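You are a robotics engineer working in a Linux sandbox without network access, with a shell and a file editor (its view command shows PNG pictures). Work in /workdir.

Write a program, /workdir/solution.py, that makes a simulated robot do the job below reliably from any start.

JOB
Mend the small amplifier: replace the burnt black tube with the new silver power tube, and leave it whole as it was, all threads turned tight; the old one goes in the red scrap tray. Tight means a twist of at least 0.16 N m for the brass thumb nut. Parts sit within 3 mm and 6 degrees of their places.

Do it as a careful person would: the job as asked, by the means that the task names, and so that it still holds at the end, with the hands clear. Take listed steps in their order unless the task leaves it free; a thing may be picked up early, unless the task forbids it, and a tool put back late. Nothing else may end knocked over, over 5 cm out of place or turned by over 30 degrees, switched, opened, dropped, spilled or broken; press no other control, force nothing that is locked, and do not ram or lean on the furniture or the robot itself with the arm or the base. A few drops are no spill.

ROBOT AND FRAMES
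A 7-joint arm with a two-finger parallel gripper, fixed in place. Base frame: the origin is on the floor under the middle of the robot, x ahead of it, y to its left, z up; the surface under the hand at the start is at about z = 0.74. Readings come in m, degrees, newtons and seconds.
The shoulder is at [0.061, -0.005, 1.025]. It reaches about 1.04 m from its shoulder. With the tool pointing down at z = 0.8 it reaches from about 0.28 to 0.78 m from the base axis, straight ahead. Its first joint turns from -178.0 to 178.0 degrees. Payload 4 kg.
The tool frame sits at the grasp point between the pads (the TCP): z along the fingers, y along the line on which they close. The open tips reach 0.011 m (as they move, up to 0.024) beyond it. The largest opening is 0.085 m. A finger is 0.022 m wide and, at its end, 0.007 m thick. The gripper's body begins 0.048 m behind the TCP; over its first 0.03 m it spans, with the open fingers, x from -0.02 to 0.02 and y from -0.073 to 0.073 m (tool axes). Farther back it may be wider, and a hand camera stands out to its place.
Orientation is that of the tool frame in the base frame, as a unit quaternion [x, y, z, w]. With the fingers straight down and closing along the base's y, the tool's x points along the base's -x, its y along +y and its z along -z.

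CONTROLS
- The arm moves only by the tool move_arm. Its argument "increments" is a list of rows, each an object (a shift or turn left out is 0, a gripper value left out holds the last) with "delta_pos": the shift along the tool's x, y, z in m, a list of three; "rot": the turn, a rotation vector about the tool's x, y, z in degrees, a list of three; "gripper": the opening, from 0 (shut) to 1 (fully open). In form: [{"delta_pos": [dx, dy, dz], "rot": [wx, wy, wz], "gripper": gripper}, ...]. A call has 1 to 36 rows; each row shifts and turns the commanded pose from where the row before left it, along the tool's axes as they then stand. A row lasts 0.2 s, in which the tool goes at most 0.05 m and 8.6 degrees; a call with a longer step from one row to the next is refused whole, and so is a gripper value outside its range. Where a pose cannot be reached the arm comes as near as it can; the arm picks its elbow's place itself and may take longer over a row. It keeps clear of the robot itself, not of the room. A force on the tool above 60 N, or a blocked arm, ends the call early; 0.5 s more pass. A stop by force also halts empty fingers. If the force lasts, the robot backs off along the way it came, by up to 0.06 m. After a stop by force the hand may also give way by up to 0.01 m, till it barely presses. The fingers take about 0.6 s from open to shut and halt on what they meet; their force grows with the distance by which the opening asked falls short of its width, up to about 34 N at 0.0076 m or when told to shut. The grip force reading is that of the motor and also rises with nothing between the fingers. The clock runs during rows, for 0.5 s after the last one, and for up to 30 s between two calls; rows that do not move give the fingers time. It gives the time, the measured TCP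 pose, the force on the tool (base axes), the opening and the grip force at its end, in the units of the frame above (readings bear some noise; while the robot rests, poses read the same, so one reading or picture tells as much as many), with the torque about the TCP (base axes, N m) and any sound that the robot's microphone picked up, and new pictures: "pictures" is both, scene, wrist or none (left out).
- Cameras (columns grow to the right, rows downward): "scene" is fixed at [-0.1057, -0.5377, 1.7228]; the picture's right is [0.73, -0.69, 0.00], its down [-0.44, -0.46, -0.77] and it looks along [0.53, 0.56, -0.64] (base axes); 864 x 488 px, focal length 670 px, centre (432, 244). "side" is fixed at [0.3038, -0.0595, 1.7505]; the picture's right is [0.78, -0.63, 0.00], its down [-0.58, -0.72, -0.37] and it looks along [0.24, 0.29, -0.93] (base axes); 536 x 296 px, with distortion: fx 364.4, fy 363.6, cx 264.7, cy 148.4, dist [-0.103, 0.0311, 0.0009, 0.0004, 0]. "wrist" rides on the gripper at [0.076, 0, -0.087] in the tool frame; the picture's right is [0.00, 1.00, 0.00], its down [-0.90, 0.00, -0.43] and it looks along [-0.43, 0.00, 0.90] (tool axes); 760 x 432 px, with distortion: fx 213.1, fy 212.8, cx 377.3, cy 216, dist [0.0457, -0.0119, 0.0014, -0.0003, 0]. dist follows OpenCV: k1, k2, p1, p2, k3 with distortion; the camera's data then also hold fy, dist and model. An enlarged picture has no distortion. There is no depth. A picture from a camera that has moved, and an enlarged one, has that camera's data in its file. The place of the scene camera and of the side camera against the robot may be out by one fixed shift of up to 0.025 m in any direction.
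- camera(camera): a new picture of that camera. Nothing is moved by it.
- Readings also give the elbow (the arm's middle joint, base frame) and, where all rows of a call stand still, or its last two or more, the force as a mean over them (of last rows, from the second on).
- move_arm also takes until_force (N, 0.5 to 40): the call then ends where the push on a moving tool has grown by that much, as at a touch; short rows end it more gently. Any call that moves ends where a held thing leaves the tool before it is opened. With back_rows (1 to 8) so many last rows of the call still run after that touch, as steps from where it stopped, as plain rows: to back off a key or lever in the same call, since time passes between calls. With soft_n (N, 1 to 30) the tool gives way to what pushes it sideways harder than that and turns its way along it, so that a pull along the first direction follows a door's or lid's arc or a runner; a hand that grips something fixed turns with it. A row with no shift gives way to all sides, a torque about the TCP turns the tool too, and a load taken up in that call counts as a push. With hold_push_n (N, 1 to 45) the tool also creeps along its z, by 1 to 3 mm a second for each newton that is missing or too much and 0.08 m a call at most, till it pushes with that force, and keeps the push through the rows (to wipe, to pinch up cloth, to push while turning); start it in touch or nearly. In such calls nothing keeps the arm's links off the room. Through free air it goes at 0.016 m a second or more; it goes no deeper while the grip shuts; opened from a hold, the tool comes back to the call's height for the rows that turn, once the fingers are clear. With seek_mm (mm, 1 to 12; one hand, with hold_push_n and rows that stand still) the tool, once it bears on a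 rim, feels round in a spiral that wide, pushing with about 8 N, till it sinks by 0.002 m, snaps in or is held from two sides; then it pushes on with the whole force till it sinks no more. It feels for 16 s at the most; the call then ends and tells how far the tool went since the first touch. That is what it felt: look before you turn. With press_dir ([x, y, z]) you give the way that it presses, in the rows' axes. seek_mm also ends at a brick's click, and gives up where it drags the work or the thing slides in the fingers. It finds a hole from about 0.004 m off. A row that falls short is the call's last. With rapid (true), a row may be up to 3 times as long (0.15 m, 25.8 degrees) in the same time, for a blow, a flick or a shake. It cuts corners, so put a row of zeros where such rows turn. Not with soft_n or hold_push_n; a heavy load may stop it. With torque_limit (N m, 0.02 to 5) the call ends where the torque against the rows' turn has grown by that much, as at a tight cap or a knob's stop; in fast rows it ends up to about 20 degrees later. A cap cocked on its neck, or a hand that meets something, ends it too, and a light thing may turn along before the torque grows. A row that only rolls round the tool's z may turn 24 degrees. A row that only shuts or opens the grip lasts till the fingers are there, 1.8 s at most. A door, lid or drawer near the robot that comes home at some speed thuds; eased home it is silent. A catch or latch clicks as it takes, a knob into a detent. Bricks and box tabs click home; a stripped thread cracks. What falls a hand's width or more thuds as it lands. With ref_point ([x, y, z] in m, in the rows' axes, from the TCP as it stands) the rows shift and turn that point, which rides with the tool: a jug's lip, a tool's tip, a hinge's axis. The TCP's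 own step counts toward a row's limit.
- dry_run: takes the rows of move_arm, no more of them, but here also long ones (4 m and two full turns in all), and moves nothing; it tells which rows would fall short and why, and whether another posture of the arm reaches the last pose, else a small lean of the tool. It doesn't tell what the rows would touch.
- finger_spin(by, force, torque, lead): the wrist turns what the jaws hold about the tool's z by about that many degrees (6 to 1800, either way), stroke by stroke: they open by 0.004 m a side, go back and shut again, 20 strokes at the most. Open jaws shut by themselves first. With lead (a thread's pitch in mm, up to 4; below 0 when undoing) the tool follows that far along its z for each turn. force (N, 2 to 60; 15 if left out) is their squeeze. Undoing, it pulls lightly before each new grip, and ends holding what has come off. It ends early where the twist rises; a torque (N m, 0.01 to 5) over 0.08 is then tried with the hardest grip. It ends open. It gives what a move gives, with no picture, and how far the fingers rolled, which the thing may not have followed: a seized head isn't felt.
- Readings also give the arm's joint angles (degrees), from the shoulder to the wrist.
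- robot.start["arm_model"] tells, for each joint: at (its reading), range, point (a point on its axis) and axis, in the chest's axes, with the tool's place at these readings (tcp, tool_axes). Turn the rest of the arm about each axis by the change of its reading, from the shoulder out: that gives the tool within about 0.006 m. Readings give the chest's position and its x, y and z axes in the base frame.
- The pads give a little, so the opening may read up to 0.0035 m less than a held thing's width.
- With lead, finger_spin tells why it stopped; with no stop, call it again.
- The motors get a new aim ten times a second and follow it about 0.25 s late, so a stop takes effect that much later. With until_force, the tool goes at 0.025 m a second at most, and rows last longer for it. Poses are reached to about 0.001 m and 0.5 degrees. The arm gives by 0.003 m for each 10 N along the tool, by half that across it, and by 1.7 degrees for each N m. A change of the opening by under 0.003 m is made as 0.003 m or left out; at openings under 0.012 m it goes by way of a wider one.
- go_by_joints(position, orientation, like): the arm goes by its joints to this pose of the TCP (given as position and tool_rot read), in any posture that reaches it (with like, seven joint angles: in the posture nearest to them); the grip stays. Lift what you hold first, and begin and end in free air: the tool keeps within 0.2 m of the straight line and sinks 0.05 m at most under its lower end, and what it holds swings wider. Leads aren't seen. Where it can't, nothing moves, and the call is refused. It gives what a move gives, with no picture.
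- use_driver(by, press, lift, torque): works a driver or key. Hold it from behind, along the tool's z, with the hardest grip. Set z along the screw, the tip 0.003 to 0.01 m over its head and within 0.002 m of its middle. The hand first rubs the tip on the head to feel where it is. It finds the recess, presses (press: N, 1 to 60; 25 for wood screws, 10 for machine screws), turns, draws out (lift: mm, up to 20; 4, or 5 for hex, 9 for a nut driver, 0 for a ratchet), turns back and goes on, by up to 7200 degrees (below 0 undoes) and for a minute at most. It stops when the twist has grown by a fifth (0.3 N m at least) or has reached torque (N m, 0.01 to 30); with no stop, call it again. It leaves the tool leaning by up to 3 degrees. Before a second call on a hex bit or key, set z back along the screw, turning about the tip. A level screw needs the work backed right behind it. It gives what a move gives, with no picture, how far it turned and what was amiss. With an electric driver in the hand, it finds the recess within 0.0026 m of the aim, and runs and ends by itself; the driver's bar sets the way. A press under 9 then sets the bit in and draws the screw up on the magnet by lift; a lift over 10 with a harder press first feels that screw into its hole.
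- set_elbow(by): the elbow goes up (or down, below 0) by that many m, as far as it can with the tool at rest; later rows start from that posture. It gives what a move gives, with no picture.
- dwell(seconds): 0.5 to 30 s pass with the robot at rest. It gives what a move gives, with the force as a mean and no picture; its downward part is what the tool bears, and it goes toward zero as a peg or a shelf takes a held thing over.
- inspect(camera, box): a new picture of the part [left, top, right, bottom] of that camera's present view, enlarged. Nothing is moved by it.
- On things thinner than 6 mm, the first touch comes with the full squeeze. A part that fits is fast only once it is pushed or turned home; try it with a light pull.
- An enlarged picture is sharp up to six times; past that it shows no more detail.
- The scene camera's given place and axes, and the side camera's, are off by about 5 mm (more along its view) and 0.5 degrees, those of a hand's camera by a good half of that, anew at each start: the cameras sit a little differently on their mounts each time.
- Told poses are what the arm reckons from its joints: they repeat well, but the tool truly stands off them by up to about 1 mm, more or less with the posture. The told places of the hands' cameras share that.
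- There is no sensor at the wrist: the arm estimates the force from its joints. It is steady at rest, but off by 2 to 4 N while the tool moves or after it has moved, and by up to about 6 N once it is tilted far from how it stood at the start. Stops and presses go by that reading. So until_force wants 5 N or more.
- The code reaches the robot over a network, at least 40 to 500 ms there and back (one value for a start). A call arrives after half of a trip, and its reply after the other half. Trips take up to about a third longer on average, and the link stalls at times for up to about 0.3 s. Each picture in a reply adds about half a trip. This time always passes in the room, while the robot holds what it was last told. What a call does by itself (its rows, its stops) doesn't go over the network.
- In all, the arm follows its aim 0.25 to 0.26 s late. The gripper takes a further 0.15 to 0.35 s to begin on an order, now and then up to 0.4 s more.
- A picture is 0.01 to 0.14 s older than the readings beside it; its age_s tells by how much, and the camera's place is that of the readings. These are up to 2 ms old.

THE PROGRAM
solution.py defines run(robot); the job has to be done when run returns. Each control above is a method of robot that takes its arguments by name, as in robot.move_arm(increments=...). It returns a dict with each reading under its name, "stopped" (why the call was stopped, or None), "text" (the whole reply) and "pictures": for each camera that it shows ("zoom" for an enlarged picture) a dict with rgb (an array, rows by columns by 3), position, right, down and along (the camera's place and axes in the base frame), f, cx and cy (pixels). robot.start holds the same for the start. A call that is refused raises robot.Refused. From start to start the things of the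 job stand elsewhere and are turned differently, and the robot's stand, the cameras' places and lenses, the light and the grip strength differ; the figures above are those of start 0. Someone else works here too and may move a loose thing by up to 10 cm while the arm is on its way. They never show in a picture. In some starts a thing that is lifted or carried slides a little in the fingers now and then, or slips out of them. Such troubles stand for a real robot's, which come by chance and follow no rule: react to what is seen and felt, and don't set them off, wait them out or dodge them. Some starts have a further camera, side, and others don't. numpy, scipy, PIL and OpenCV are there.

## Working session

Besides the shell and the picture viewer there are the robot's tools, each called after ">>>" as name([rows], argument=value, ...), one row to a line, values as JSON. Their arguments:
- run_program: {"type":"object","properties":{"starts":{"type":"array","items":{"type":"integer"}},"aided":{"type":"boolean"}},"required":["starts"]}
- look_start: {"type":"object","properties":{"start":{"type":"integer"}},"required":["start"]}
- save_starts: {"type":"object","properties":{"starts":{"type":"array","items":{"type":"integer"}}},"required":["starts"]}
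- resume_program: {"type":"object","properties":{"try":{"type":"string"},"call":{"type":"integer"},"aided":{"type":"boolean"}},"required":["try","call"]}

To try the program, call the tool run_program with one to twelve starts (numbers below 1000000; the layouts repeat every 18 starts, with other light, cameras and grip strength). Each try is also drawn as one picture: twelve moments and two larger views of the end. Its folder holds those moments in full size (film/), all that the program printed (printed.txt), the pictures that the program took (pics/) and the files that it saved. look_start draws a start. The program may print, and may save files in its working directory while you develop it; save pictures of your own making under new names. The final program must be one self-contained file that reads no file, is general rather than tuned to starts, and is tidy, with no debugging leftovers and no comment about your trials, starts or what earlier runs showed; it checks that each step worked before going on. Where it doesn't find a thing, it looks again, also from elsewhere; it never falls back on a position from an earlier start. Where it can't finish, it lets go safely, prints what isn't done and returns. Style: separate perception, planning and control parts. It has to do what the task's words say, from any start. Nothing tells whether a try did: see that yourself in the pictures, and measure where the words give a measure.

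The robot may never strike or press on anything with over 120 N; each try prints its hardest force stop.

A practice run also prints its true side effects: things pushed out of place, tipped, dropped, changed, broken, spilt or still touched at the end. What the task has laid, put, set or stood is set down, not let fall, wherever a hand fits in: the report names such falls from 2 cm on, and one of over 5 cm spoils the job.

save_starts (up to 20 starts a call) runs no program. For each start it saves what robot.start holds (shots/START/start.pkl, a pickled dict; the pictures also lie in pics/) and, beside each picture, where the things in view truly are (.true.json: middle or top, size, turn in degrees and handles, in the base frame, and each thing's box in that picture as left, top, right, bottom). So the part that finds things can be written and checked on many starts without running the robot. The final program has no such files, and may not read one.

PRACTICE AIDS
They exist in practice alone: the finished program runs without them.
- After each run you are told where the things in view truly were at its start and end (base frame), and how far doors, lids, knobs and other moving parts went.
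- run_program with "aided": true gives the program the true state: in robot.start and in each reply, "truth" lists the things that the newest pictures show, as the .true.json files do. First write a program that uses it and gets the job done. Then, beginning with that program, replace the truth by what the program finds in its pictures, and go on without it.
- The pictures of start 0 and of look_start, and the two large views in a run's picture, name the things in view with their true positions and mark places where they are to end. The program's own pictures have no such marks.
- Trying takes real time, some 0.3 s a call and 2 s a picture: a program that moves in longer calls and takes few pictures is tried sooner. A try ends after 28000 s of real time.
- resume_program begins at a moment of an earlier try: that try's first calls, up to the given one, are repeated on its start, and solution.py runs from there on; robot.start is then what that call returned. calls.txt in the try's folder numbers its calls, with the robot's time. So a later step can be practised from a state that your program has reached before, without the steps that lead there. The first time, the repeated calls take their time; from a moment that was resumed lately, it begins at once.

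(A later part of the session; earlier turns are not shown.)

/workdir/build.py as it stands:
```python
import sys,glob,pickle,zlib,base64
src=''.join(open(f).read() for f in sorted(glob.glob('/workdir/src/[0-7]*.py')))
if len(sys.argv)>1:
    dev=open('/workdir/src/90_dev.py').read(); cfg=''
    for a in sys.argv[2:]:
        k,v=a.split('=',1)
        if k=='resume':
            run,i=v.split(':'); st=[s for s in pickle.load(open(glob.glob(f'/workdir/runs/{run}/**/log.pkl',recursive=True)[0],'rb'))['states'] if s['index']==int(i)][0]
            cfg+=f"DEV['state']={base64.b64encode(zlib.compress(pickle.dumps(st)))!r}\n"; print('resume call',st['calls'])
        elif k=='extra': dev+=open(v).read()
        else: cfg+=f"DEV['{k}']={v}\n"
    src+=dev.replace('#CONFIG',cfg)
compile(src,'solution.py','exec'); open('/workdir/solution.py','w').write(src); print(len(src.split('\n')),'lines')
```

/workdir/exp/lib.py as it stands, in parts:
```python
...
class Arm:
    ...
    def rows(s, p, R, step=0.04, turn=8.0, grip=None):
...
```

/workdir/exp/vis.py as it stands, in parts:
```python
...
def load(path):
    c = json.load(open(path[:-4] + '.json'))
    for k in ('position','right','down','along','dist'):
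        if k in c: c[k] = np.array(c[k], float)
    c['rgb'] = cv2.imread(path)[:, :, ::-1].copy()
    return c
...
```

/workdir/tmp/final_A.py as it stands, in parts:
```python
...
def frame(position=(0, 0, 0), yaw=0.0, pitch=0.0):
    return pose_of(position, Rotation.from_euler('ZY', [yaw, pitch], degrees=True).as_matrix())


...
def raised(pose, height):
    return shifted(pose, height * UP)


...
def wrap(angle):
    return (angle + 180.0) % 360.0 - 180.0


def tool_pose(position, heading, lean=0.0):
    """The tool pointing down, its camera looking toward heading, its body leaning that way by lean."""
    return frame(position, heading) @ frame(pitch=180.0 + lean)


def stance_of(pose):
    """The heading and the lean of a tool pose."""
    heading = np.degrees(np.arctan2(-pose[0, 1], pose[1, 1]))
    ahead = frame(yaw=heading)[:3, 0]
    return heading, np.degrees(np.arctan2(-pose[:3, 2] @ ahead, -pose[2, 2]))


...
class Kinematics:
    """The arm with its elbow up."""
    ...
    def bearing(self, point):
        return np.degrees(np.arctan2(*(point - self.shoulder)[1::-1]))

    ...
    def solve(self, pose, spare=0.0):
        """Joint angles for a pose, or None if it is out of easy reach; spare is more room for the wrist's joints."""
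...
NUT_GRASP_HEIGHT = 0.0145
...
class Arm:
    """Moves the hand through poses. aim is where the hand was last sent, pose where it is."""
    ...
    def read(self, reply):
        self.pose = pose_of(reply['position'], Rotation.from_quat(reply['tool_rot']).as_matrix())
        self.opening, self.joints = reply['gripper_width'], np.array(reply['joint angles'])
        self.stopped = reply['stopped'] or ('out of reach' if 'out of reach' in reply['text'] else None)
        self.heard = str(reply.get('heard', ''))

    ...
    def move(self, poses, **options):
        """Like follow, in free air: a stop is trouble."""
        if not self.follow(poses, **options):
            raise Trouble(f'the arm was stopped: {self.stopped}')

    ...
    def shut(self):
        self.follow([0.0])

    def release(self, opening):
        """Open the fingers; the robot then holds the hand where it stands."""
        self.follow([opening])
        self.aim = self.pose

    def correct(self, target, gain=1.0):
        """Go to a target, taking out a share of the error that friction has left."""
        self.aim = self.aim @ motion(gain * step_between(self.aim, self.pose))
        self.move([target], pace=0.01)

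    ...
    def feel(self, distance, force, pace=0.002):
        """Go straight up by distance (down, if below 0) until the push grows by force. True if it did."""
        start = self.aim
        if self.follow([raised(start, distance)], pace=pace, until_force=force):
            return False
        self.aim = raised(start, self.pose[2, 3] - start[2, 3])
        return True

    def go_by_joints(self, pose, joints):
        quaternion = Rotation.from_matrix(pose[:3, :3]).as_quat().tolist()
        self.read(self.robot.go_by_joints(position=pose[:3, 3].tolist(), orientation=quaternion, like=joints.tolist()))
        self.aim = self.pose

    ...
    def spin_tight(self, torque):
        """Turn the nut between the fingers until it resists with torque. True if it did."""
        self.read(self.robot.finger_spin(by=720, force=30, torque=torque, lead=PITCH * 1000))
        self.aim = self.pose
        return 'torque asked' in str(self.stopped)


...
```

```bash
cd /workdir; ls runs | sed -n 1,70p | tr '\n' ' '; echo; grep -l "^undo\|^limit" runs/*/printed.txt; for f in $(grep -l "^limit" runs/*/printed.txt); do echo "== $f"; cut -c1-420 $f | head -30; done
```

```text
002_start3 003_start0 004_start0 005_start0 006_start0 007_start2 007_start4 007_start5 007_start7 008_start3 008_start7 009_start0 009_start1 009_start15 009_start3 009_start6 009_start9 010_start0 010_start1 010_start6 010_start9 011_start1 011_start2 011_start26 011_start28 011_start29 011_start3 011_start30 011_start31 011_start32 011_start4 011_start5 011_start7 012_start1 013_start1 013_start26 013_start29 013_start30 013_start4 014_start5 015_start1 015_start2 015_start26 015_start3 016_start10 016_start11 016_start12 016_start13 016_start14 016_start26 016_start28 016_start29 016_start30 016_start31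 016_start32 016_start8 017_start11 018_start14 018_start16 018_start17 018_start26 018_start31 018_start33 018_start34 018_start35 018_start36 018_start37 018_start38 018_start39 019_start34 
runs/008_start3/printed.txt
runs/008_start7/printed.txt
== runs/008_start3/printed.txt
[1] joints t=8.2 p=[0.465, 0.3586, 0.9998] q=[0.924, 0.383, -0.002, 0.001] F=[-0.2, 0.0, -0.7] T=[0.1, -0.03, -0.1] w=0.0852 gf=0.0 j=[41.4, 33.8, 0.0, 68.1, 0.0, 78.2, 3.7] stop=None []
free ['228.1:0.0', '231.1:-0.1', '233.9:-0.16', '230.8:-0.08', '228.2:0.0', '224.9:0.0']
undo ['227.0:-0.06', '229.0:-0.13', '230.8:-0.15', '232.8:-0.1', '234.8:-0.14', '236.8:-0.1', '238.9:-0.1', '240.7:-0.08'] (0.895, -29.0, 0)
undo ['249.2:-0.06', '257.1:-0.05', '264.9:0.01', '272.9:0.0', '280.9:-0.19'] (0.895, 11.0, 0)
do ['273.2:-0.09', '265.1:-0.08', '257.0:-0.1', '249.0:0.0'] (0.895, -21.0, 0)
do ['246.2:-0.01', '243.3:-0.07', '240.1:-0.13', '237.1:-0.06', '234.1:0.03'] (0.895, -36.0, 0) 0.024
do ['231.2:0.02', '228.2:0.01', '225.4:0.06', '222.1:0.08', '219.2:0.05'] (0.895, -51.0, 0) 0.024
do ['216.4:0.16', '213.4:0.23', '210.3:0.14', '207.3:0.09', '204.4:0.04'] (0.895, -62.0, 0) 0.024
do ['201.4:0.07', '198.2:0.08', '195.2:0.12', '192.5:0.21', '189.3:0.29'] (0.895, -65.0, 0) 0.0232
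do ['186.5:0.44', '183.6:0.33', '180.7:0.4', '177.7:0.43', '174.5:0.23'] (0.895, -75.0, 0) 0.0236
open [0.15, -0.18, -0.09] (0.895, -75.0, 0)
undo 315.2:0.11 (0.895, 45.0, 0)
limit 195.2:0.22 (0.895, -64.0, 0)
undo 285.1:-0.08 (0.895, 27.0, 0)
[11] spin t=86.0 p=[0.5064, 0.3186, 0.9153] q=[0.838, 0.545, 0.002, 0.002] F=[-0.4, -0.4, -1.2] T=[-0.01, -0.11, -0.01] w=0.0352 gf=0.0 j=[7.7, 51.7, -59.6, 74.7, 44.2, 77.1, -0.1] stop=the twist at the wrist rose to the torque asked for ['fingers rolled: 97.0', 'strokes: 3']
the twist at the wrist rose to the torque asked for (0.895, -69.0, 0)
clock: 93.3
position: [0.4648, 0.3586, 0.9131]
tool_rot: [0.838, 0.546, 0.003, 0.001]
force: [-0.4, -1.7, 1.6]
wrist_torque: [0.21, -0.1, 0.15]
gripper_width: 0.0204
grasp_force: 0.1
joint angles: [13.3, 50.6, -58.7, 76.8, 43.3, 75.6, -6.3]
elbow: [0.3752, 0.0659, 1.2958]
joints allow a turn about the tool's z of: [240.0, -200.0]
chest position: [-0.0001, -0.0001, 1.0249]
chest axes: [[1.0, 0.0, 0.0], [0.0, 1.0, 0.0], [0.0, 0.0, 1.0]]
stopped in row 21: the force on the tool changed by as much as was asked; the commanded pose now lies on the row's line, as far along as the tool got
== runs/008_start7/printed.txt
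[1] joints t=8.6 p=[0.5833, -0.1251, 0.9998] q=[1.0, -0.003, 0.001, -0.001] F=[0.8, -0.8, 0.9] T=[0.06, -0.02, 0.06] w=0.0851 gf=0.2 j=[-13.9, 33.3, -0.4, 69.1, 0.1, 77.6, 13.2] stop=None []
free ['182.6:0.16', '186.0:0.05', '188.6:0.07', '185.7:0.01', '182.7:0.01', '180.0:0.14']
undo ['181.5:-0.02', '183.7:-0.09', '186.0:-0.09', '187.6:-0.02', '189.8:-0.04', '191.5:-0.12', '193.6:0.01', '196.0:-0.03'] (0.895, -74.0, 0)
undo ['203.5:0.02', '211.6:0.1', '219.6:0.02', '227.9:0.01', '235.5:-0.03'] (0.895, -35.0, 0)
do ['227.9:-0.07', '220.0:-0.04', '211.9:0.11', '203.8:0.12'] (0.895, -66.0, 0)
do ['201.0:-0.02', '197.8:0.02', '194.8:0.03', '191.7:0.01', '188.9:0.08'] (0.895, -81.0, 0) 0.0239
do ['185.7:0.1', '183.0:0.04', '179.9:0.15', '176.8:0.22', '173.9:0.1'] (0.895, -96.0, 0) 0.0239
do ['170.9:0.11', '167.9:0.25', '165.2:0.08', '162.1:0.22', '158.8:0.2'] (0.895, -106.0, 0) 0.0236
do ['156.0:0.16', '153.1:0.12', '149.9:0.22', '147.3:0.31', '144.3:0.29'] (0.895, -110.0, 0) 0.0232
do ['141.4:0.27', '138.3:0.3', '135.5:0.3', '132.6:0.47', '129.4:0.3'] (0.895, -118.0, 0) 0.0236
open [0.02, 0.29, -0.04] (0.895, -118.0, 0)
undo 269.8:0.04 (0.895, 0.0, 0)
limit 158.0:-0.22 STOP (0.895, -106.0, 0)
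undo 248.4:0.04 (0.895, -16.0, 0)
[11] spin t=82.8 p=[0.5836, -0.1831, 0.915] q=[0.988, 0.156, 0.0, 0.0] F=[0.2, -0.7, -0.7] T=[0.05, -0.14, 0.09] w=0.0364 gf=0.0 j=[-46.0, 51.8, -57.7, 72.9, 42.9, 77.3, 8.0] stop=the twist at the wrist rose to the torque asked for ['fingers rolled: 96.0', 'strokes: 3']
the twist at the wrist rose to the torque asked for (0.895, -116.0, 0)
clock: 90.0
position: [0.5833, -0.125, 0.9132]
tool_rot: [0.988, 0.156, 0.0, 0.0]
force: [0.9, 0.0, 1.5]
wrist_torque: [0.06, 0.06, -0.01]
gripper_width: 0.0203
grasp_force: 0.0
joint angles: [-41.5, 49.8, -57.2, 77.1, 41.7, 75.0, 1.3]
elbow: [0.2931, -0.2169, 1.3001]
joints allow a turn about the tool's z of: [250.0, -190.0]
chest position: [-0.0001, -0.0, 1.0248]
chest axes: [[1.0, 0.0, 0.0], [0.0, 1.0, 0.0], [0.0, 0.0, 1.0]]
stopped in row 21: the force on the tool changed by as much as was asked; the commanded pose now lies on the row's line, as far along as the tool got
```

```bash
cd /workdir; cat > exp/tight.py <<'EOF'


def run(robot):
    np.set_printoptions(precision=3, suppress=True)
    arm = Arm(robot)
    def nuts():
        return [t for t in robot.camera(camera='wrist')['truth'] if 'nut' in t['name'] and 'centre' in t]
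    for nut in nuts():
        c = np.array(nut['centre'])
        def yaw():
            return min(nuts(), key=lambda t: np.linalg.norm(t['centre'] - c))['yaw']
        heading = stance_of(arm.pose)[0]
        target = tool_pose(c + (0, 0, 0.006 + NUT_GRASP_HEIGHT), heading)
        arm.move([0.036, raised(target, 0.06), raised(target, 0.02)], pace=0.02)
        arm.correct(raised(target, 0.018)); arm.feel(-0.018, 9, 0.005); arm.correct(target)
        end = yaw(); rows = []
        arm.shut()
        arm.move([arm.aim @ frame(yaw=-85)], turn=6)
        for i in range(45):
            torques = []
            for k in range(3):
                arm.move([arm.aim @ frame(yaw=1.2)])
                torques.append(robot.dwell(seconds=0.5)['wrist_torque'][2])
            rows.append((wrap(end - yaw()), np.mean(torques)))
            if rows[-1][0] > 2: break
        arm.release(0.036); arm.move([raised(arm.aim, 0.06)])
        a, t = np.array(rows).T
        best = None
        for knee in np.arange(-70, -4.0):
            A = np.c_[np.ones(len(a)), np.maximum(a - knee, 0)]
            x = np.linalg.lstsq(A, t, rcond=None)[0]; e = np.std(A @ x - t)
            if best is None or e < best[0]: best = (e, knee, x)
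        e, knee, x = best
        print('nut', c, 'end yaw', end, 'knee', knee, 'bias %.3f slope %.4f rms %.3f' % (*x, e), 'TWIST AT END ANGLE %.2f' % (-knee * x[1]))
        print('  ', ' '.join(f'{p:.0f}:{q - x[0]:.2f}' for p, q in rows))
EOF
cat tmp/final_A.py exp/tight.py > solution.py; for s in 026_start61 027_start71; do tail -n 1 runs/$s/calls.txt; done
```

```text
439 915.1 s move_arm
448 906.3 s move_arm
```

>>> resume_program(try="026_start61", call=439, aided=true)

```text
start 61: the program ran to its end; ended at 1337 s after 411 calls; force stops 0; side effects: none; picture: runs/029_start61/film.png
truly, at the start (base frame, m): tube cage middle [0.583, -0.125, 0.843], turned -90.0 degrees; silver power tube middle [0.468, -0.174, 0.763], turned 153.0 degrees; brass thumb nut middle [0.583, -0.067, 0.895], turned -90.0 degrees; brass thumb nut middle [0.583, -0.183, 0.895], turned -90.0 degrees; scrap top [0.587, -0.298, 0.751], turned 0.0 degrees; amplifier chassis middle [0.605, -0.125, 0.823], turned -90.0 degrees; blue job board middle [0.573, -0.135, 0.75], turned -90.0 degrees; red scrap tray middle [0.587, -0.298, 0.762], turned 0.0 degrees
truly, at the end (base frame, m): tube cage middle [0.584, -0.125, 0.843], turned -90.0 degrees; silver power tube middle [0.583, -0.151, 0.84], turned -119.0 degrees; brass thumb nut middle [0.583, -0.067, 0.895], turned -81.0 degrees; brass thumb nut middle [0.583, -0.183, 0.895], turned -74.0 degrees; burnt black tube middle [0.584, -0.296, 0.766], turned 97.0 degrees; scrap top [0.587, -0.298, 0.751], turned 0.0 degrees; amplifier chassis middle [0.605, -0.125, 0.823], turned -90.0 degrees; blue job board middle [0.573, -0.135, 0.75], turned -90.0 degrees; red scrap tray middle [0.587, -0.298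, 0.762], turned 0.0 degrees; amplifier leaflet middle [0.853, -0.135, 0.873], turned -90.0 degrees; fretboard oil bottle middle [0.558, 0.175, 0.78], turned -90.0 degrees; string cleaner bottle middle [0.628, 0.175, 0.782], turned -90.0 degrees; guitar polish bottle middle [0.703, 0.175, 0.79], turned -90.0 degrees; fret wax bottle middle [0.483, 0.175, 0.766], turned -90.0 degrees; wooden care kit middle [0.548, -0.55, 0.755], turned -90.0 degrees
nut [ 0.583 -0.067  0.895] end yaw -78.0 knee -33.0 bias 0.223 slope 0.0066 rms 0.052 TWIST AT END ANGLE 0.22
   -82:-0.03 -78:-0.06 -75:0.02 -72:0.02 -68:0.00 -65:0.03 -61:-0.06 -58:0.01 -54:-0.05 -50:0.03 -47:0.12 -43:0.11 -40:-0.06 -36:-0.07 -33:-0.07 -29:0.08 -26:0.04 -22:0.10 -19:0.08 -15:0.16 -12:0.09 -9:0.14 -6:0.08 -4:0.18 -1:0.22 1:0.26 3:0.27
nut [ 0.583 -0.183  0.895] end yaw -70.0 knee -70.0 bias 0.185 slope 0.0011 rms 0.054 TWIST AT END ANGLE 0.07
   -81:-0.03 -78:-0.03 -74:0.03 -71:-0.03 -67:0.01 -63:0.02 -60:-0.01 -56:0.05 -53:0.05 -49:0.02 -46:0.10 -42:0.11 -38:-0.01 -35:-0.02 -32:-0.01 -28:-0.01 -24:0.07 -21:0.04 -17:0.11 -14:0.07 -10:-0.00 -7:0.03 -6:0.20 -5:-0.00 -5:0.00 -3:0.18 -1:0.07 1:0.13 4:0.00
```

>>> resume_program(try="027_start71", call=448, aided=true)

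```text
start 71: the program ran to its end; ended at 1259 s after 369 calls; force stops 0; side effects: none; picture: runs/030_start71/film.png
truly, at the start (base frame, m): tube cage middle [0.633, 0.075, 0.843], turned -90.0 degrees; silver power tube middle [0.532, 0.059, 0.763], turned -46.0 degrees; brass thumb nut middle [0.633, 0.133, 0.895], turned -90.0 degrees; brass thumb nut middle [0.633, 0.017, 0.895], turned -90.0 degrees; scrap top [0.625, -0.141, 0.751], turned 91.0 degrees
truly, at the end (base frame, m): tube cage middle [0.634, 0.075, 0.843], turned -90.0 degrees; silver power tube middle [0.633, 0.049, 0.84], turned -54.0 degrees; brass thumb nut middle [0.633, 0.133, 0.895], turned -74.0 degrees; brass thumb nut middle [0.633, 0.017, 0.895], turned -79.0 degrees; burnt black tube middle [0.625, -0.139, 0.767], turned 163.0 degrees; scrap top [0.625, -0.141, 0.751], turned 91.0 degrees; amplifier chassis middle [0.655, 0.075, 0.823], turned -90.0 degrees; blue job board middle [0.623, 0.065, 0.75], turned -90.0 degrees; red scrap tray middle [0.625, -0.141, 0.762], turned 91.0 degrees; amplifier leaflet middle [0.903, 0.065, 0.873], turned -90.0 degrees; fretboard oil bottle middle [0.608, 0.375, 0.78], turned -90.0 degrees; string cleaner bottle middle [0.678, 0.375, 0.782], turned -90.0 degrees; guitar polish bottle middle [0.753, 0.375, 0.79], turned -90.0 degrees; fret wax bottle middle [0.533, 0.375, 0.766], turned -90.0 degrees; wooden care kit middle [0.598, -0.35, 0.755], turned -90.0 degrees
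nut [0.633 0.133 0.895] end yaw -72.0 knee -11.0 bias -0.030 slope 0.0155 rms 0.049 TWIST AT END ANGLE 0.17
   -76:-0.08 -73:-0.04 -69:-0.05 -66:-0.01 -62:0.01 -59:-0.02 -55:0.01 -52:0.09 -48:0.00 -44:-0.03 -41:-0.02 -37:0.04 -34:0.11 -30:0.00 -26:0.01 -23:0.06 -19:-0.00 -16:0.04 -12:-0.12 -10:0.02 -7:0.03 -4:0.08 -2:0.20 1:0.20 3:0.18
nut [0.633 0.017 0.895] end yaw -75.0 knee -14.0 bias -0.054 slope 0.0079 rms 0.028 TWIST AT END ANGLE 0.11
   -75:0.02 -72:-0.01 -68:-0.02 -64:0.02 -61:-0.02 -57:0.01 -54:0.01 -50:-0.02 -47:-0.01 -43:0.04 -39:0.05 -36:-0.03 -32:-0.04 -29:-0.02 -25:0.02 -21:0.05 -18:-0.05 -14:-0.03 -11:0.04 -8:0.03 -5:0.05 -3:0.12 0:0.09 2:0.15 4:0.12
```

```bash
cd /workdir; python3 build.py; cmp solution.py tmp/final_A.py && echo restored
```

```text
1844 lines
restored
```

```bash
cd /workdir; cat > exp/spin.py <<'EOF'


def run(robot):
    arm = Arm(robot); K = Kinematics(robot.start)
    centres = [np.array(t['centre']) for t in robot.start['truth'] if 'nut' in t['name'] and 'centre' in t]
    mid = np.mean(centres, axis=0)
    over = tool_pose(mid + (0, 0, 0.12), K.bearing(mid) - 180)
    arm.go_by_joints(over, K.solve(over))
    for index, c in enumerate(centres):
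        def yaw():
            T = [t for t in robot.camera(camera='wrist')['truth'] if 'nut' in t['name'] and 'centre' in t]
            return min(T, key=lambda t: np.linalg.norm(t['centre'] - c))['yaw']
        def at(roll, up=0.0):
            return tool_pose(c + (0, 0, 0.006 + NUT_GRASP_HEIGHT + up), K.bearing(c) - 180 + roll)
        def spin(torque):
            r = robot.finger_spin(by=720, force=30, torque=torque, lead=1.0); arm.read(r); arm.aim = arm.pose
            rolled = [l for l in r['text'].split('\n') if 'rolled' in l or 'strokes' in l]
            print(f"  ask {torque}: past start {wrap(y0 - yaw()):.0f} {rolled} stop={str(r['stopped'])[:60]} heard={r.get('heard')} t={r['clock']:.0f}")
            return r
        arm.move([0.036, at(0, 0.06), at(0, 0.02)], pace=0.02)
        arm.correct(at(0, 0.018)); arm.feel(-0.018, 9, 0.005); arm.correct(at(0))
        y0 = yaw(); print('nut', index, y0)
        for torque in ((0.1, 0.16, 0.27, 0.27, 0.4, 0.4), (0.27, 0.35, 0.45, 0.55, 0.7, 0.9, 1.2))[index]:
            arm.move([at(0)], turn=20); arm.shut()
            arm.move([arm.aim @ frame(yaw=-85)], turn=15); arm.release(0.034); arm.correct(at(85, 0.0006), 0.7)
            r = spin(torque)
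            if r.get('heard'): break
        arm.move([0.036, raised(arm.aim, 0.06)])
EOF
cat tmp/final_A.py exp/spin.py > solution.py; python3 - <<'EOF'
import pickle,glob
for f in sorted(glob.glob('/workdir/runs/025_*/**/log.pkl',recursive=True)):
    import numpy as np
    L=pickle.load(open(f,'rb')); T=L['events'][-1]['truth']; T0=L['events'][0]['truth']
    print(f.split('/')[3],[t['yaw'] for t in T0 if 'nut' in t['name']],[(t['yaw'],t['centre'][2]) for t in T if 'nut' in t['name']])
EOF
```

```text
025_start39 [-45.0, -45.0] [(-34.0, 0.895), (-38.0, 0.895)]
025_start41 [-45.0, -45.0] [(-41.0, 0.895), (-41.0, 0.895)]
025_start42 [-90.0, -90.0] [(-60.0, 0.845), (-49.0, 0.845)]
025_start51 [-90.0, -90.0] [(-66.0, 0.895), (-82.0, 0.895)]
025_start53 [-90.0, -90.0] [(-61.0, 0.895), (-79.0, 0.895)]
025_start55 [-45.0, -45.0] [(-60.0, 0.895), (-38.0, 0.895)]
025_start57 [-45.0, -45.0] [(-10.0, 0.895), (-47.0, 0.895)]
025_start58 [-135.0, -135.0] [(-105.0, 0.895), (-168.0, 0.895)]
```

>>> run_program(starts=[0,1,2,3,6,7], aided=true)

```text
start 0: the program crashed; ended at 297 s after 69 calls; force stops 0; side effects: am cage is still touched; picture: runs/031_start0/film.png
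truly, at the start (base frame, m): tube cage middle [0.583, 0.225, 0.843], turned -90.0 degrees; silver power tube middle [0.455, -0.023, 0.763], turned 160.0 degrees; brass thumb nut middle [0.583, 0.283, 0.895], turned -90.0 degrees; brass thumb nut middle [0.583, 0.167, 0.895], turned -90.0 degrees; scrap top [0.443, 0.16, 0.751], turned 135.0 degrees; red scrap tray middle [0.443, 0.16, 0.762], turned 135.0 degrees; amplifier chassis middle [0.605, 0.225, 0.823], turned -90.0 degrees; blue job board middle [0.573, 0.215, 0.75], turned -90.0 degrees
truly, at the end (base frame, m): tube cage middle [0.578, 0.216, 0.843], turned -87.0 degrees; silver power tube middle [0.457, -0.018, 0.763], turned 75.0 degrees; brass thumb nut middle [0.574, 0.274, 0.895], turned -119.0 degrees; brass thumb nut middle [0.582, 0.158, 0.895], turned -119.0 degrees; scrap top [0.443, 0.16, 0.751], turned 134.0 degrees; amplifier chassis middle [0.6, 0.217, 0.823], turned -87.0 degrees; blue job board middle [0.573, 0.215, 0.75], turned -90.0 degrees; red scrap tray middle [0.443, 0.16, 0.762], turned 134.0 degrees; amplifier leaflet middle [0.853, 0.215, 0.873], turned -90.0 degrees; fretboard oil bottle middle [0.558, 0.525, 0.78], turned -90.0 degrees; string cleaner bottle middle [0.628, 0.525, 0.782], turned -90.0 degrees; guitar polish bottle middle [0.703, 0.525, 0.79], turned -90.0 degrees; fret wax bottle middle [0.483, 0.525, 0.766], turned -90.0 degrees; wooden care kit middle [0.548, -0.2, 0.755], turned -90.0 degrees; purple polishing cloth middle [0.795, -0.172, 0.761], its own corners [[0.728, -0.196, 0.741], [0.815, -0.267, 0.742], [0.863, -0.18, 0.764], [0.727, -0.11, 0.741]], 18% lying open
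nut 0 -90.0
  ask 0.1: past start 10 ['fingers rolled: 73.0', 'strokes: 3'] stop=the twist at the wrist rose to the torque asked for heard=None t=36
  ask 0.16: past start 17 ['fingers rolled: 72.0', 'strokes: 3'] stop=the twist at the wrist rose to the torque asked for heard=None t=57
  ask 0.27: past start 26 ['fingers rolled: 73.0', 'strokes: 3'] stop=the twist at the wrist rose to the torque asked for heard=None t=78
  ask 0.27: past start 23 ['fingers rolled: 42.0', 'strokes: 2'] stop=the twist at the wrist rose to the torque asked for heard=None t=99
  ask 0.4: past start 29 ['fingers rolled: 158.0', 'strokes: 4'] stop=the twist at the wrist rose to the torque asked for heard=None t=135
  ask 0.4: past start 33 ['fingers rolled: 622.0', 'strokes: 7'] stop=None heard=None t=203
nut 1 -90.0
  ask 0.27: past start 25 ['fingers rolled: 96.0', 'strokes: 3'] stop=the twist at the wrist rose to the torque asked for heard=None t=236
  ask 0.35: past start 29 ['fingers rolled: 340.0', 'strokes: 5'] stop=the grip shut on nothing heard=None t=296
Traceback (most recent call last):
  File "solution.py", line 1867, in run
    arm.move([at(0)], turn=20); arm.shut()
    ~~~~~~~~^^^^^^^^^^^^^^^^^^
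  File "solution.py", line 1052, in move
    if not self.follow(poses, **options):
           ~~~~~~~~~~~^^^^^^^^^^^^^^^^^^
  File "solution.py", line 1041, in follow
    self.read(self.robot.move_arm(increments=[rows[index] for index in chunk], **options))
              ~~~~~~~~~~~~~~~~~~~^^^^^^^^^^^^^^^^^^^^^^^^^^^^^^^^^^^^^^^^^^^^^^^^^^^^^^^^
Refused: row 1 steps farther than a row can; nothing moved

start 1: the program ran to its end; ended at 514 s after 104 calls; force stops 0; side effects: none; picture: runs/031_start1/film.png
truly, at the start (base frame, m): tube cage middle [0.571, 0.395, 0.843], turned -45.0 degrees; silver power tube middle [0.692, 0.183, 0.763], turned -141.0 degrees; brass thumb nut middle [0.53, 0.436, 0.895], turned -45.0 degrees; brass thumb nut middle [0.612, 0.354, 0.895], turned -45.0 degrees; scrap top [0.762, 0.288, 0.751], turned -45.0 degrees; fret wax bottle middle [0.288, 0.536, 0.766], turned -45.0 degrees
truly, at the end (base frame, m): tube cage middle [0.571, 0.395, 0.843], turned -45.0 degrees; silver power tube middle [0.688, 0.187, 0.763], turned 134.0 degrees; brass thumb nut middle [0.53, 0.436, 0.895], turned -81.0 degrees; brass thumb nut middle [0.612, 0.353, 0.895], turned -126.0 degrees; scrap top [0.762, 0.288, 0.751], turned -45.0 degrees; amplifier chassis middle [0.587, 0.41, 0.823], turned -45.0 degrees; blue job board middle [0.571, 0.381, 0.75], turned -45.0 degrees; red scrap tray middle [0.762, 0.288, 0.762], turned -45.0 degrees; amplifier leaflet middle [0.769, 0.578, 0.873], turned -45.0 degrees; fretboard oil bottle middle [0.342, 0.589, 0.78], turned -45.0 degrees; string cleaner bottle middle [0.391, 0.639, 0.782], turned -45.0 degrees; guitar polish bottle middle [0.444, 0.692, 0.79], turned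 -45.0 degrees; fret wax bottle middle [0.288, 0.536, 0.766], turned -45.0 degrees; wooden care kit middle [0.847, 0.069, 0.755], turned -45.0 degrees
nut 0 -45.0
  ask 0.1: past start 8 ['fingers rolled: 72.0', 'strokes: 3'] stop=the twist at the wrist rose to the torque asked for heard=None t=33
  ask 0.16: past start 23 ['fingers rolled: 73.0', 'strokes: 3'] stop=the twist at the wrist rose to the torque asked for heard=None t=54
  ask 0.27: past start 22 ['fingers rolled: 73.0', 'strokes: 3'] stop=the twist at the wrist rose to the torque asked for heard=None t=75
  ask 0.27: past start 22 ['fingers rolled: 73.0', 'strokes: 3'] stop=the twist at the wrist rose to the torque asked for heard=None t=96
  ask 0.4: past start 34 ['fingers rolled: 601.0', 'strokes: 8'] stop=None heard=None t=163
  ask 0.4: past start 36 ['fingers rolled: 314.0', 'strokes: 4'] stop=the twist at the wrist rose to the torque asked for heard=None t=207
nut 1 -45.0
  ask 0.27: past start 26 ['fingers rolled: 99.0', 'strokes: 3'] stop=the twist at the wrist rose to the torque asked for heard=None t=237
  ask 0.35: past start 33 ['fingers rolled: 310.0', 'strokes: 8'] stop=the twist at the wrist rose to the torque asked for heard=None t=304
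  ask 0.45: past start 29 ['fingers rolled: 250.0', 'strokes: 4'] stop=the twist at the wrist rose to the torque asked for heard=None t=342
  ask 0.55: past start 31 ['fingers rolled: 87.0', 'strokes: 3', 'stopped: it turns too hard, or the strokes slip, at about 0.43 N m'] stop=it turns too hard, or the strokes slip, at about 0.43 N m heard=None t=367
  ask 0.7: past start 32 ['fingers rolled: 298.0', 'strokes: 4', 'stopped: it turns too hard, or the strokes slip, at about 0.50 N m'] stop=it turns too hard, or the strokes slip, at about 0.50 N m heard=None t=411
  ask 0.9: past start 79 ['fingers rolled: 434.0', 'strokes: 7', 'stopped: it turns too hard, or the strokes slip, at about 0.55 N m'] stop=it turns too hard, or the strokes slip, at about 0.55 N m heard=None t=474
  ask 1.2: past start 81 ['fingers rolled: 240.0', 'strokes: 4', 'stopped: it turns too hard, or the strokes slip, at about 0.43 N m'] stop=it turns too hard, or the strokes slip, at about 0.43 N m heard=None t=512

start 2: the program ran to its end; ended at 592 s after 104 calls; force stops 0; side effects: none; picture: runs/031_start2/film.png
truly, at the start (base frame, m): tube cage middle [0.633, 0.025, 0.843], turned -90.0 degrees; silver power tube middle [0.506, -0.151, 0.762], turned 155.0 degrees; brass thumb nut middle [0.633, 0.083, 0.895], turned -90.0 degrees; brass thumb nut middle [0.633, -0.033, 0.895], turned -90.0 degrees; scrap top [0.62, -0.2, 0.752], turned 109.0 degrees; fret wax bottle middle [0.533, 0.325, 0.766], turned -90.0 degrees; fretboard oil bottle middle [0.608, 0.325, 0.78], turned -90.0 degrees; amplifier chassis middle [0.656, 0.025, 0.823], turned -90.0 degrees; string cleaner bottle middle [0.678, 0.325, 0.782], turned -90.0 degrees; blue job board middle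 [0.623, 0.015, 0.75], turned -90.0 degrees
truly, at the end (base frame, m): tube cage middle [0.633, 0.025, 0.843], turned -90.0 degrees; silver power tube middle [0.506, -0.151, 0.762], turned 155.0 degrees; brass thumb nut middle [0.633, 0.083, 0.895], turned -137.0 degrees; brass thumb nut middle [0.632, -0.033, 0.895], turned 179.0 degrees; scrap top [0.62, -0.2, 0.752], turned 109.0 degrees; amplifier chassis middle [0.655, 0.025, 0.823], turned -90.0 degrees; blue job board middle [0.623, 0.015, 0.75], turned -90.0 degrees; red scrap tray middle [0.62, -0.2, 0.763], turned 109.0 degrees; amplifier leaflet middle [0.903, 0.015, 0.873], turned -90.0 degrees; fretboard oil bottle middle [0.608, 0.325, 0.78], turned -90.0 degrees; string cleaner bottle middle [0.678, 0.325, 0.782], turned -90.0 degrees; guitar polish bottle middle [0.753, 0.325, 0.79], turned -90.0 degrees; fret wax bottle middle [0.533, 0.325, 0.766], turned -90.0 degrees; wooden care kit middle [0.598, -0.4, 0.755], turned -90.0 degrees
nut 0 -90.0
  ask 0.1: past start 11 ['fingers rolled: 70.0', 'strokes: 3'] stop=the twist at the wrist rose to the torque asked for heard=None t=34
  ask 0.16: past start 13 ['fingers rolled: 71.0', 'strokes: 3'] stop=the twist at the wrist rose to the torque asked for heard=None t=55
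  ask 0.27: past start 26 ['fingers rolled: 93.0', 'strokes: 3'] stop=the twist at the wrist rose to the torque asked for heard=None t=77
  ask 0.27: past start 28 ['fingers rolled: 70.0', 'strokes: 3'] stop=the twist at the wrist rose to the torque asked for heard=None t=98
  ask 0.4: past start 46 ['fingers rolled: 695.0', 'strokes: 6'] stop=None heard=None t=168
  ask 0.4: past start 47 ['fingers rolled: 491.0', 'strokes: 8'] stop=the twist at the wrist rose to the torque asked for heard=None t=244
nut 1 -90.0
  ask 0.27: past start 27 ['fingers rolled: 117.0', 'strokes: 3'] stop=the twist at the wrist rose to the torque asked for heard=None t=273
  ask 0.35: past start 31 ['fingers rolled: 122.0', 'strokes: 3'] stop=the twist at the wrist rose to the torque asked for heard=None t=297
  ask 0.45: past start 32 ['fingers rolled: 276.0', 'strokes: 4'] stop=the twist at the wrist rose to the torque asked for heard=None t=335
  ask 0.55: past start 30 ['fingers rolled: 555.0', 'strokes: 7'] stop=None heard=None t=404
  ask 0.7: past start 88 ['fingers rolled: 512.0', 'strokes: 7'] stop=None heard=None t=473
  ask 0.9: past start 91 ['fingers rolled: 720.0', 'strokes: 5'] stop=None heard=None t=534
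  ask 1.2: past start 91 ['fingers rolled: 720.0', 'strokes: 5'] stop=None heard=None t=591

start 3: the program crashed; ended at 423 s after 90 calls; force stops 0; side effects: none; picture: runs/031_start3/film.png
truly, at the start (base frame, m): tube cage middle [0.465, 0.359, 0.843], turned -45.0 degrees; silver power tube middle [0.435, 0.152, 0.761], turned -36.0 degrees; brass thumb nut middle [0.424, 0.4, 0.895], turned -45.0 degrees; brass thumb nut middle [0.506, 0.318, 0.895], turned -45.0 degrees; scrap top [0.656, 0.253, 0.751], turned -45.0 degrees
truly, at the end (base frame, m): tube cage middle [0.465, 0.359, 0.843], turned -45.0 degrees; silver power tube middle [0.434, 0.152, 0.761], turned -36.0 degrees; brass thumb nut middle [0.424, 0.4, 0.895], turned -80.0 degrees; brass thumb nut middle [0.506, 0.318, 0.895], turned -136.0 degrees; scrap top [0.656, 0.253, 0.751], turned -45.0 degrees; amplifier chassis middle [0.481, 0.375, 0.823], turned -45.0 degrees; blue job board middle [0.465, 0.345, 0.75], turned -45.0 degrees; red scrap tray middle [0.656, 0.253, 0.762], turned -45.0 degrees; amplifier leaflet middle [0.663, 0.543, 0.873], turned -45.0 degrees; fretboard oil bottle middle [0.235, 0.554, 0.78], turned -45.0 degrees; string cleaner bottle middle [0.285, 0.603, 0.782], turned -45.0 degrees; guitar polish bottle middle [0.338, 0.656, 0.79], turned -45.0 degrees; fret wax bottle middle [0.182, 0.501, 0.766], turned -45.0 degrees; wooden care kit middle [0.741, 0.034, 0.755], turned -45.0 degrees; purple polishing cloth middle [0.896, 0.229, 0.761], its own corners [[0.866, 0.165, 0.741], [0.977, 0.176, 0.742], [0.949, 0.272, 0.764], [0.804, 0.224, 0.741]], 18% lying open
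nut 0 -45.0
  ask 0.1: past start 10 ['fingers rolled: 72.0', 'strokes: 3'] stop=the twist at the wrist rose to the torque asked for heard=None t=35
  ask 0.16: past start 19 ['fingers rolled: 71.0', 'strokes: 3'] stop=the twist at the wrist rose to the torque asked for heard=None t=56
  ask 0.27: past start 24 ['fingers rolled: 72.0', 'strokes: 3'] stop=the twist at the wrist rose to the torque asked for heard=None t=77
  ask 0.27: past start 30 ['fingers rolled: 71.0', 'strokes: 3'] stop=the twist at the wrist rose to the torque asked for heard=None t=98
  ask 0.4: past start 28 ['fingers rolled: 87.0', 'strokes: 3'] stop=the twist at the wrist rose to the torque asked for heard=None t=121
  ask 0.4: past start 35 ['fingers rolled: 520.0', 'strokes: 7'] stop=the twist at the wrist rose to the torque asked for heard=None t=187
nut 1 -45.0
  ask 0.27: past start 27 ['fingers rolled: 96.0', 'strokes: 3'] stop=the twist at the wrist rose to the torque asked for heard=None t=217
  ask 0.35: past start 31 ['fingers rolled: 71.0', 'strokes: 3'] stop=the twist at the wrist rose to the torque asked for heard=None t=238
  ask 0.45: past start 36 ['fingers rolled: 720.0', 'strokes: 7'] stop=None heard=None t=309
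  ask 0.55: past start 34 ['fingers rolled: 355.0', 'strokes: 4'] stop=the twist at the wrist rose to the torque asked for heard=None t=351
  ask 0.7: past start 91 ['fingers rolled: 599.0', 'strokes: 6', 'stopped: it turns too hard, or the strokes slip, at about 0.41 N m'] stop=it turns too hard, or the strokes slip, at about 0.41 N m heard=None t=420
Traceback (most recent call last):
  File "solution.py", line 1867, in run
    arm.move([at(0)], turn=20); arm.shut()
    ~~~~~~~~^^^^^^^^^^^^^^^^^^
  File "solution.py", line 1053, in move
    raise Trouble(f'the arm was stopped: {self.stopped}')
<run_path>.Trouble: the arm was stopped: out of reach

start 6: the program crashed; ended at 388 s after 83 calls; force stops 0; side effects: none; picture: runs/031_start6/film.png
truly, at the start (base frame, m): tube cage middle [0.533, -0.125, 0.843], turned -90.0 degrees; silver power tube middle [0.365, -0.324, 0.763], turned 78.0 degrees; brass thumb nut middle [0.533, -0.067, 0.895], turned -90.0 degrees; brass thumb nut middle [0.533, -0.183, 0.895], turned -90.0 degrees; scrap top [0.593, -0.335, 0.751], turned -90.0 degrees; fret wax bottle middle [0.433, 0.175, 0.766], turned -90.0 degrees; fretboard oil bottle middle [0.508, 0.175, 0.78], turned -90.0 degrees; amplifier chassis middle [0.555, -0.125, 0.823], turned -90.0 degrees; string cleaner bottle middle [0.578, 0.175, 0.782], turned -90.0 degrees
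truly, at the end (base frame, m): tube cage middle [0.532, -0.125, 0.843], turned -90.0 degrees; silver power tube middle [0.361, -0.322, 0.762], turned 162.0 degrees; brass thumb nut middle [0.533, -0.067, 0.895], turned -171.0 degrees; brass thumb nut middle [0.532, -0.183, 0.895], turned 179.0 degrees; scrap top [0.593, -0.335, 0.751], turned -90.0 degrees; amplifier chassis middle [0.555, -0.125, 0.823], turned -90.0 degrees; blue job board middle [0.523, -0.135, 0.75], turned -90.0 degrees; red scrap tray middle [0.593, -0.335, 0.762], turned -90.0 degrees; amplifier leaflet middle [0.803, -0.135, 0.873], turned -90.0 degrees; fretboard oil bottle middle [0.508, 0.175, 0.78], turned -90.0 degrees; string cleaner bottle middle [0.578, 0.175, 0.782], turned -90.0 degrees; guitar polish bottle middle [0.653, 0.175, 0.79], turned -90.0 degrees; fret wax bottle middle [0.433, 0.175, 0.766], turned -90.0 degrees; wooden care kit middle [0.498, -0.55, 0.755], turned -90.0 degrees; purple polishing cloth middle [0.745, -0.522, 0.761], its own corners [[0.678, -0.546, 0.741], [0.765, -0.617, 0.742], [0.813, -0.53, 0.764], [0.677, -0.46, 0.741]], 18% lying open
nut 0 -90.0
  ask 0.1: past start 6 ['fingers rolled: 73.0', 'strokes: 3'] stop=the twist at the wrist rose to the torque asked for heard=None t=34
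  ask 0.16: past start 11 ['fingers rolled: 73.0', 'strokes: 3'] stop=the twist at the wrist rose to the torque asked for heard=None t=55
  ask 0.27: past start 24 ['fingers rolled: 98.0', 'strokes: 3'] stop=the twist at the wrist rose to the torque asked for heard=None t=77
  ask 0.27: past start 29 ['fingers rolled: 73.0', 'strokes: 3'] stop=the twist at the wrist rose to the torque asked for heard=None t=98
  ask 0.4: past start 34 ['fingers rolled: 293.0', 'strokes: 6'] stop=the twist at the wrist rose to the torque asked for heard=None t=143
  ask 0.4: past start 82 ['fingers rolled: 352.0', 'strokes: 6'] stop=the twist at the wrist rose to the torque asked for heard=None t=191
nut 1 -90.0
  ask 0.27: past start 32 ['fingers rolled: 98.0', 'strokes: 3'] stop=the twist at the wrist rose to the torque asked for heard=None t=221
  ask 0.35: past start 32 ['fingers rolled: 73.0', 'strokes: 3'] stop=the twist at the wrist rose to the torque asked for heard=None t=241
  ask 0.45: past start 37 ['fingers rolled: 538.0', 'strokes: 8'] stop=None heard=None t=315
  ask 0.55: past start 91 ['fingers rolled: 641.0', 'strokes: 7'] stop=None heard=None t=385
Traceback (most recent call last):
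  File "solution.py", line 1867, in run
    arm.move([at(0)], turn=20); arm.shut()
    ~~~~~~~~^^^^^^^^^^^^^^^^^^
  File "solution.py", line 1053, in move
    raise Trouble(f'the arm was stopped: {self.stopped}')
<run_path>.Trouble: the arm was stopped: out of reach

start 7: the program crashed; ended at 602 s after 97 calls; force stops 0; side effects: none; picture: runs/031_start7/film.png
truly, at the start (base frame, m): tube cage middle [0.583, -0.125, 0.843], turned -90.0 degrees; silver power tube middle [0.468, -0.174, 0.763], turned 153.0 degrees; brass thumb nut middle [0.583, -0.067, 0.895], turned -90.0 degrees; brass thumb nut middle [0.583, -0.183, 0.895], turned -90.0 degrees; scrap top [0.587, -0.298, 0.751], turned 0.0 degrees; fret wax bottle middle [0.483, 0.175, 0.766], turned -90.0 degrees; amplifier chassis middle [0.605, -0.125, 0.823], turned -90.0 degrees; fretboard oil bottle middle [0.558, 0.175, 0.78], turned -90.0 degrees; blue job board middle [0.573, -0.135, 0.75], turned -90.0 degrees
truly, at the end (base frame, m): tube cage middle [0.583, -0.125, 0.843], turned -90.0 degrees; silver power tube middle [0.465, -0.178, 0.763], turned -122.0 degrees; brass thumb nut middle [0.583, -0.067, 0.895], turned 180.0 degrees; brass thumb nut middle [0.582, -0.183, 0.895], turned -170.0 degrees; scrap top [0.587, -0.298, 0.751], turned 0.0 degrees; amplifier chassis middle [0.605, -0.125, 0.823], turned -90.0 degrees; blue job board middle [0.573, -0.135, 0.75], turned -90.0 degrees; red scrap tray middle [0.587, -0.298, 0.762], turned 0.0 degrees; amplifier leaflet middle [0.853, -0.135, 0.873], turned -90.0 degrees; fretboard oil bottle middle [0.558, 0.175, 0.78], turned -90.0 degrees; string cleaner bottle middle [0.628, 0.175, 0.782], turned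 -90.0 degrees; guitar polish bottle middle [0.703, 0.175, 0.79], turned -90.0 degrees; fret wax bottle middle [0.483, 0.175, 0.766], turned -90.0 degrees; wooden care kit middle [0.548, -0.55, 0.755], turned -90.0 degrees; purple polishing cloth middle [0.795, -0.522, 0.761], its own corners [[0.728, -0.546, 0.741], [0.814, -0.617, 0.742], [0.863, -0.53, 0.764], [0.727, -0.46, 0.741]], 18% lying open
nut 0 -90.0
  ask 0.1: past start 9 ['fingers rolled: 96.0', 'strokes: 3'] stop=the twist at the wrist rose to the torque asked for heard=None t=35
  ask 0.16: past start 18 ['fingers rolled: 90.0', 'strokes: 3'] stop=the twist at the wrist rose to the torque asked for heard=None t=57
  ask 0.27: past start 26 ['fingers rolled: 72.0', 'strokes: 3'] stop=the twist at the wrist rose to the torque asked for heard=None t=78
  ask 0.27: past start 28 ['fingers rolled: 72.0', 'strokes: 3'] stop=the twist at the wrist rose to the torque asked for heard=None t=98
  ask 0.4: past start 34 ['fingers rolled: 720.0', 'strokes: 5'] stop=None heard=None t=158
  ask 0.4: past start 90 ['fingers rolled: 621.0', 'strokes: 7'] stop=None heard=None t=228
nut 1 -90.0
  ask 0.27: past start 30 ['fingers rolled: 96.0', 'strokes: 3'] stop=the twist at the wrist rose to the torque asked for heard=None t=258
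  ask 0.35: past start 35 ['fingers rolled: 648.0', 'strokes: 8'] stop=the twist at the wrist rose to the torque asked for heard=None t=337
  ask 0.45: past start 35 ['fingers rolled: 625.0', 'strokes: 8'] stop=the twist at the wrist rose to the torque asked for heard=None t=418
  ask 0.55: past start 40 ['fingers rolled: 720.0', 'strokes: 5'] stop=None heard=None t=478
  ask 0.7: past start 81 ['fingers rolled: 466.0', 'strokes: 5', 'stopped: it turns too hard, or the strokes slip, at about 0.53 N m'] stop=it turns too hard, or the strokes slip, at about 0.53 N m heard=None t=533
  ask 0.9: past start 80 ['fingers rolled: 640.0', 'strokes: 8'] stop=None heard=None t=600
Traceback (most recent call last):
  File "solution.py", line 1867, in run
    arm.move([at(0)], turn=20); arm.shut()
    ~~~~~~~~^^^^^^^^^^^^^^^^^^
  File "solution.py", line 1053, in move
    raise Trouble(f'the arm was stopped: {self.stopped}')
<run_path>.Trouble: the arm was stopped: out of reach
```

```bash
cd /workdir; python3 build.py; cmp solution.py tmp/final_A.py && echo restored
```

```text
1844 lines
restored
```

```bash
cd /workdir; cat > exp/spin.py <<'EOF'


def run(robot):
    import pickle
    arm = Arm(robot); K = Kinematics(robot.start); out = dict(curve=[], extra=[])
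    centres = [np.array(t['centre']) for t in robot.start['truth'] if 'nut' in t['name'] and 'centre' in t]
    mid = np.mean(centres, axis=0)
    over = tool_pose(mid + (0, 0, 0.12), K.bearing(mid) - 180)
    arm.go_by_joints(over, K.solve(over))
    def roll(by, n=1):
        r = robot.move_arm(increments=[{'rot': [0, 0, by / n]}] * n); arm.read(r); arm.aim = arm.aim @ frame(yaw=by)
        return r['wrist_torque'][2]
    try:
      for index, c in enumerate(centres):
        def look():
            T = [t for t in robot.camera(camera='wrist')['truth'] if 'nut' in t['name'] and 'centre' in t]
            return min(T, key=lambda t: np.linalg.norm(t['centre'] - c))
        def past():
            return wrap(y0 - look()['yaw'])
        def at(roll, up=0.0):
            return tool_pose(c + (0, 0, 0.006 + NUT_GRASP_HEIGHT + up), K.bearing(c) - 180 + roll)
        arm.move([0.036, at(0, 0.06), at(0, 0.02)], pace=0.02)
        arm.correct(at(0, 0.018)); arm.feel(-0.018, 9, 0.005); arm.correct(at(0))
        y0 = look()['yaw']
        if index == 0:
            arm.shut(); roll(-48, 6)
            for i in range(16):
                readings = []
                for k in range(2):
                    readings.append((roll(3), robot.dwell(seconds=0.5)['wrist_torque'][2]))
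                out['curve'].append((past(), *np.mean(readings, axis=0)))
            arm.release(0.034)
        else:
            for k in range(3):
                arm.move([at(0)]); arm.shut(); roll(-96, 6); arm.release(0.034); arm.correct(at(90, 0.0006), 0.7)
                arm.spin_tight(0.27); row = [past()]
                arm.correct(at(arm.joints[6] - (180 + K.heading(at(0)) - K.bearing(c)) * 0, 0.0006) if False else arm.aim, 0.0)
                arm.shut()
                for j in range(3):
                    t = roll(12, 3); row += [past(), t]
                arm.release(0.034); out['extra'].append(row + [np.linalg.norm(look()['centre'] - c)])
        arm.move([0.036, raised(arm.aim, 0.06)])
    finally:
        pickle.dump(out, open('out.pkl', 'wb'))
EOF
sed -i '/if False else/d' exp/spin.py; cat tmp/final_A.py exp/spin.py > solution.py
```

```text
(no output)
```

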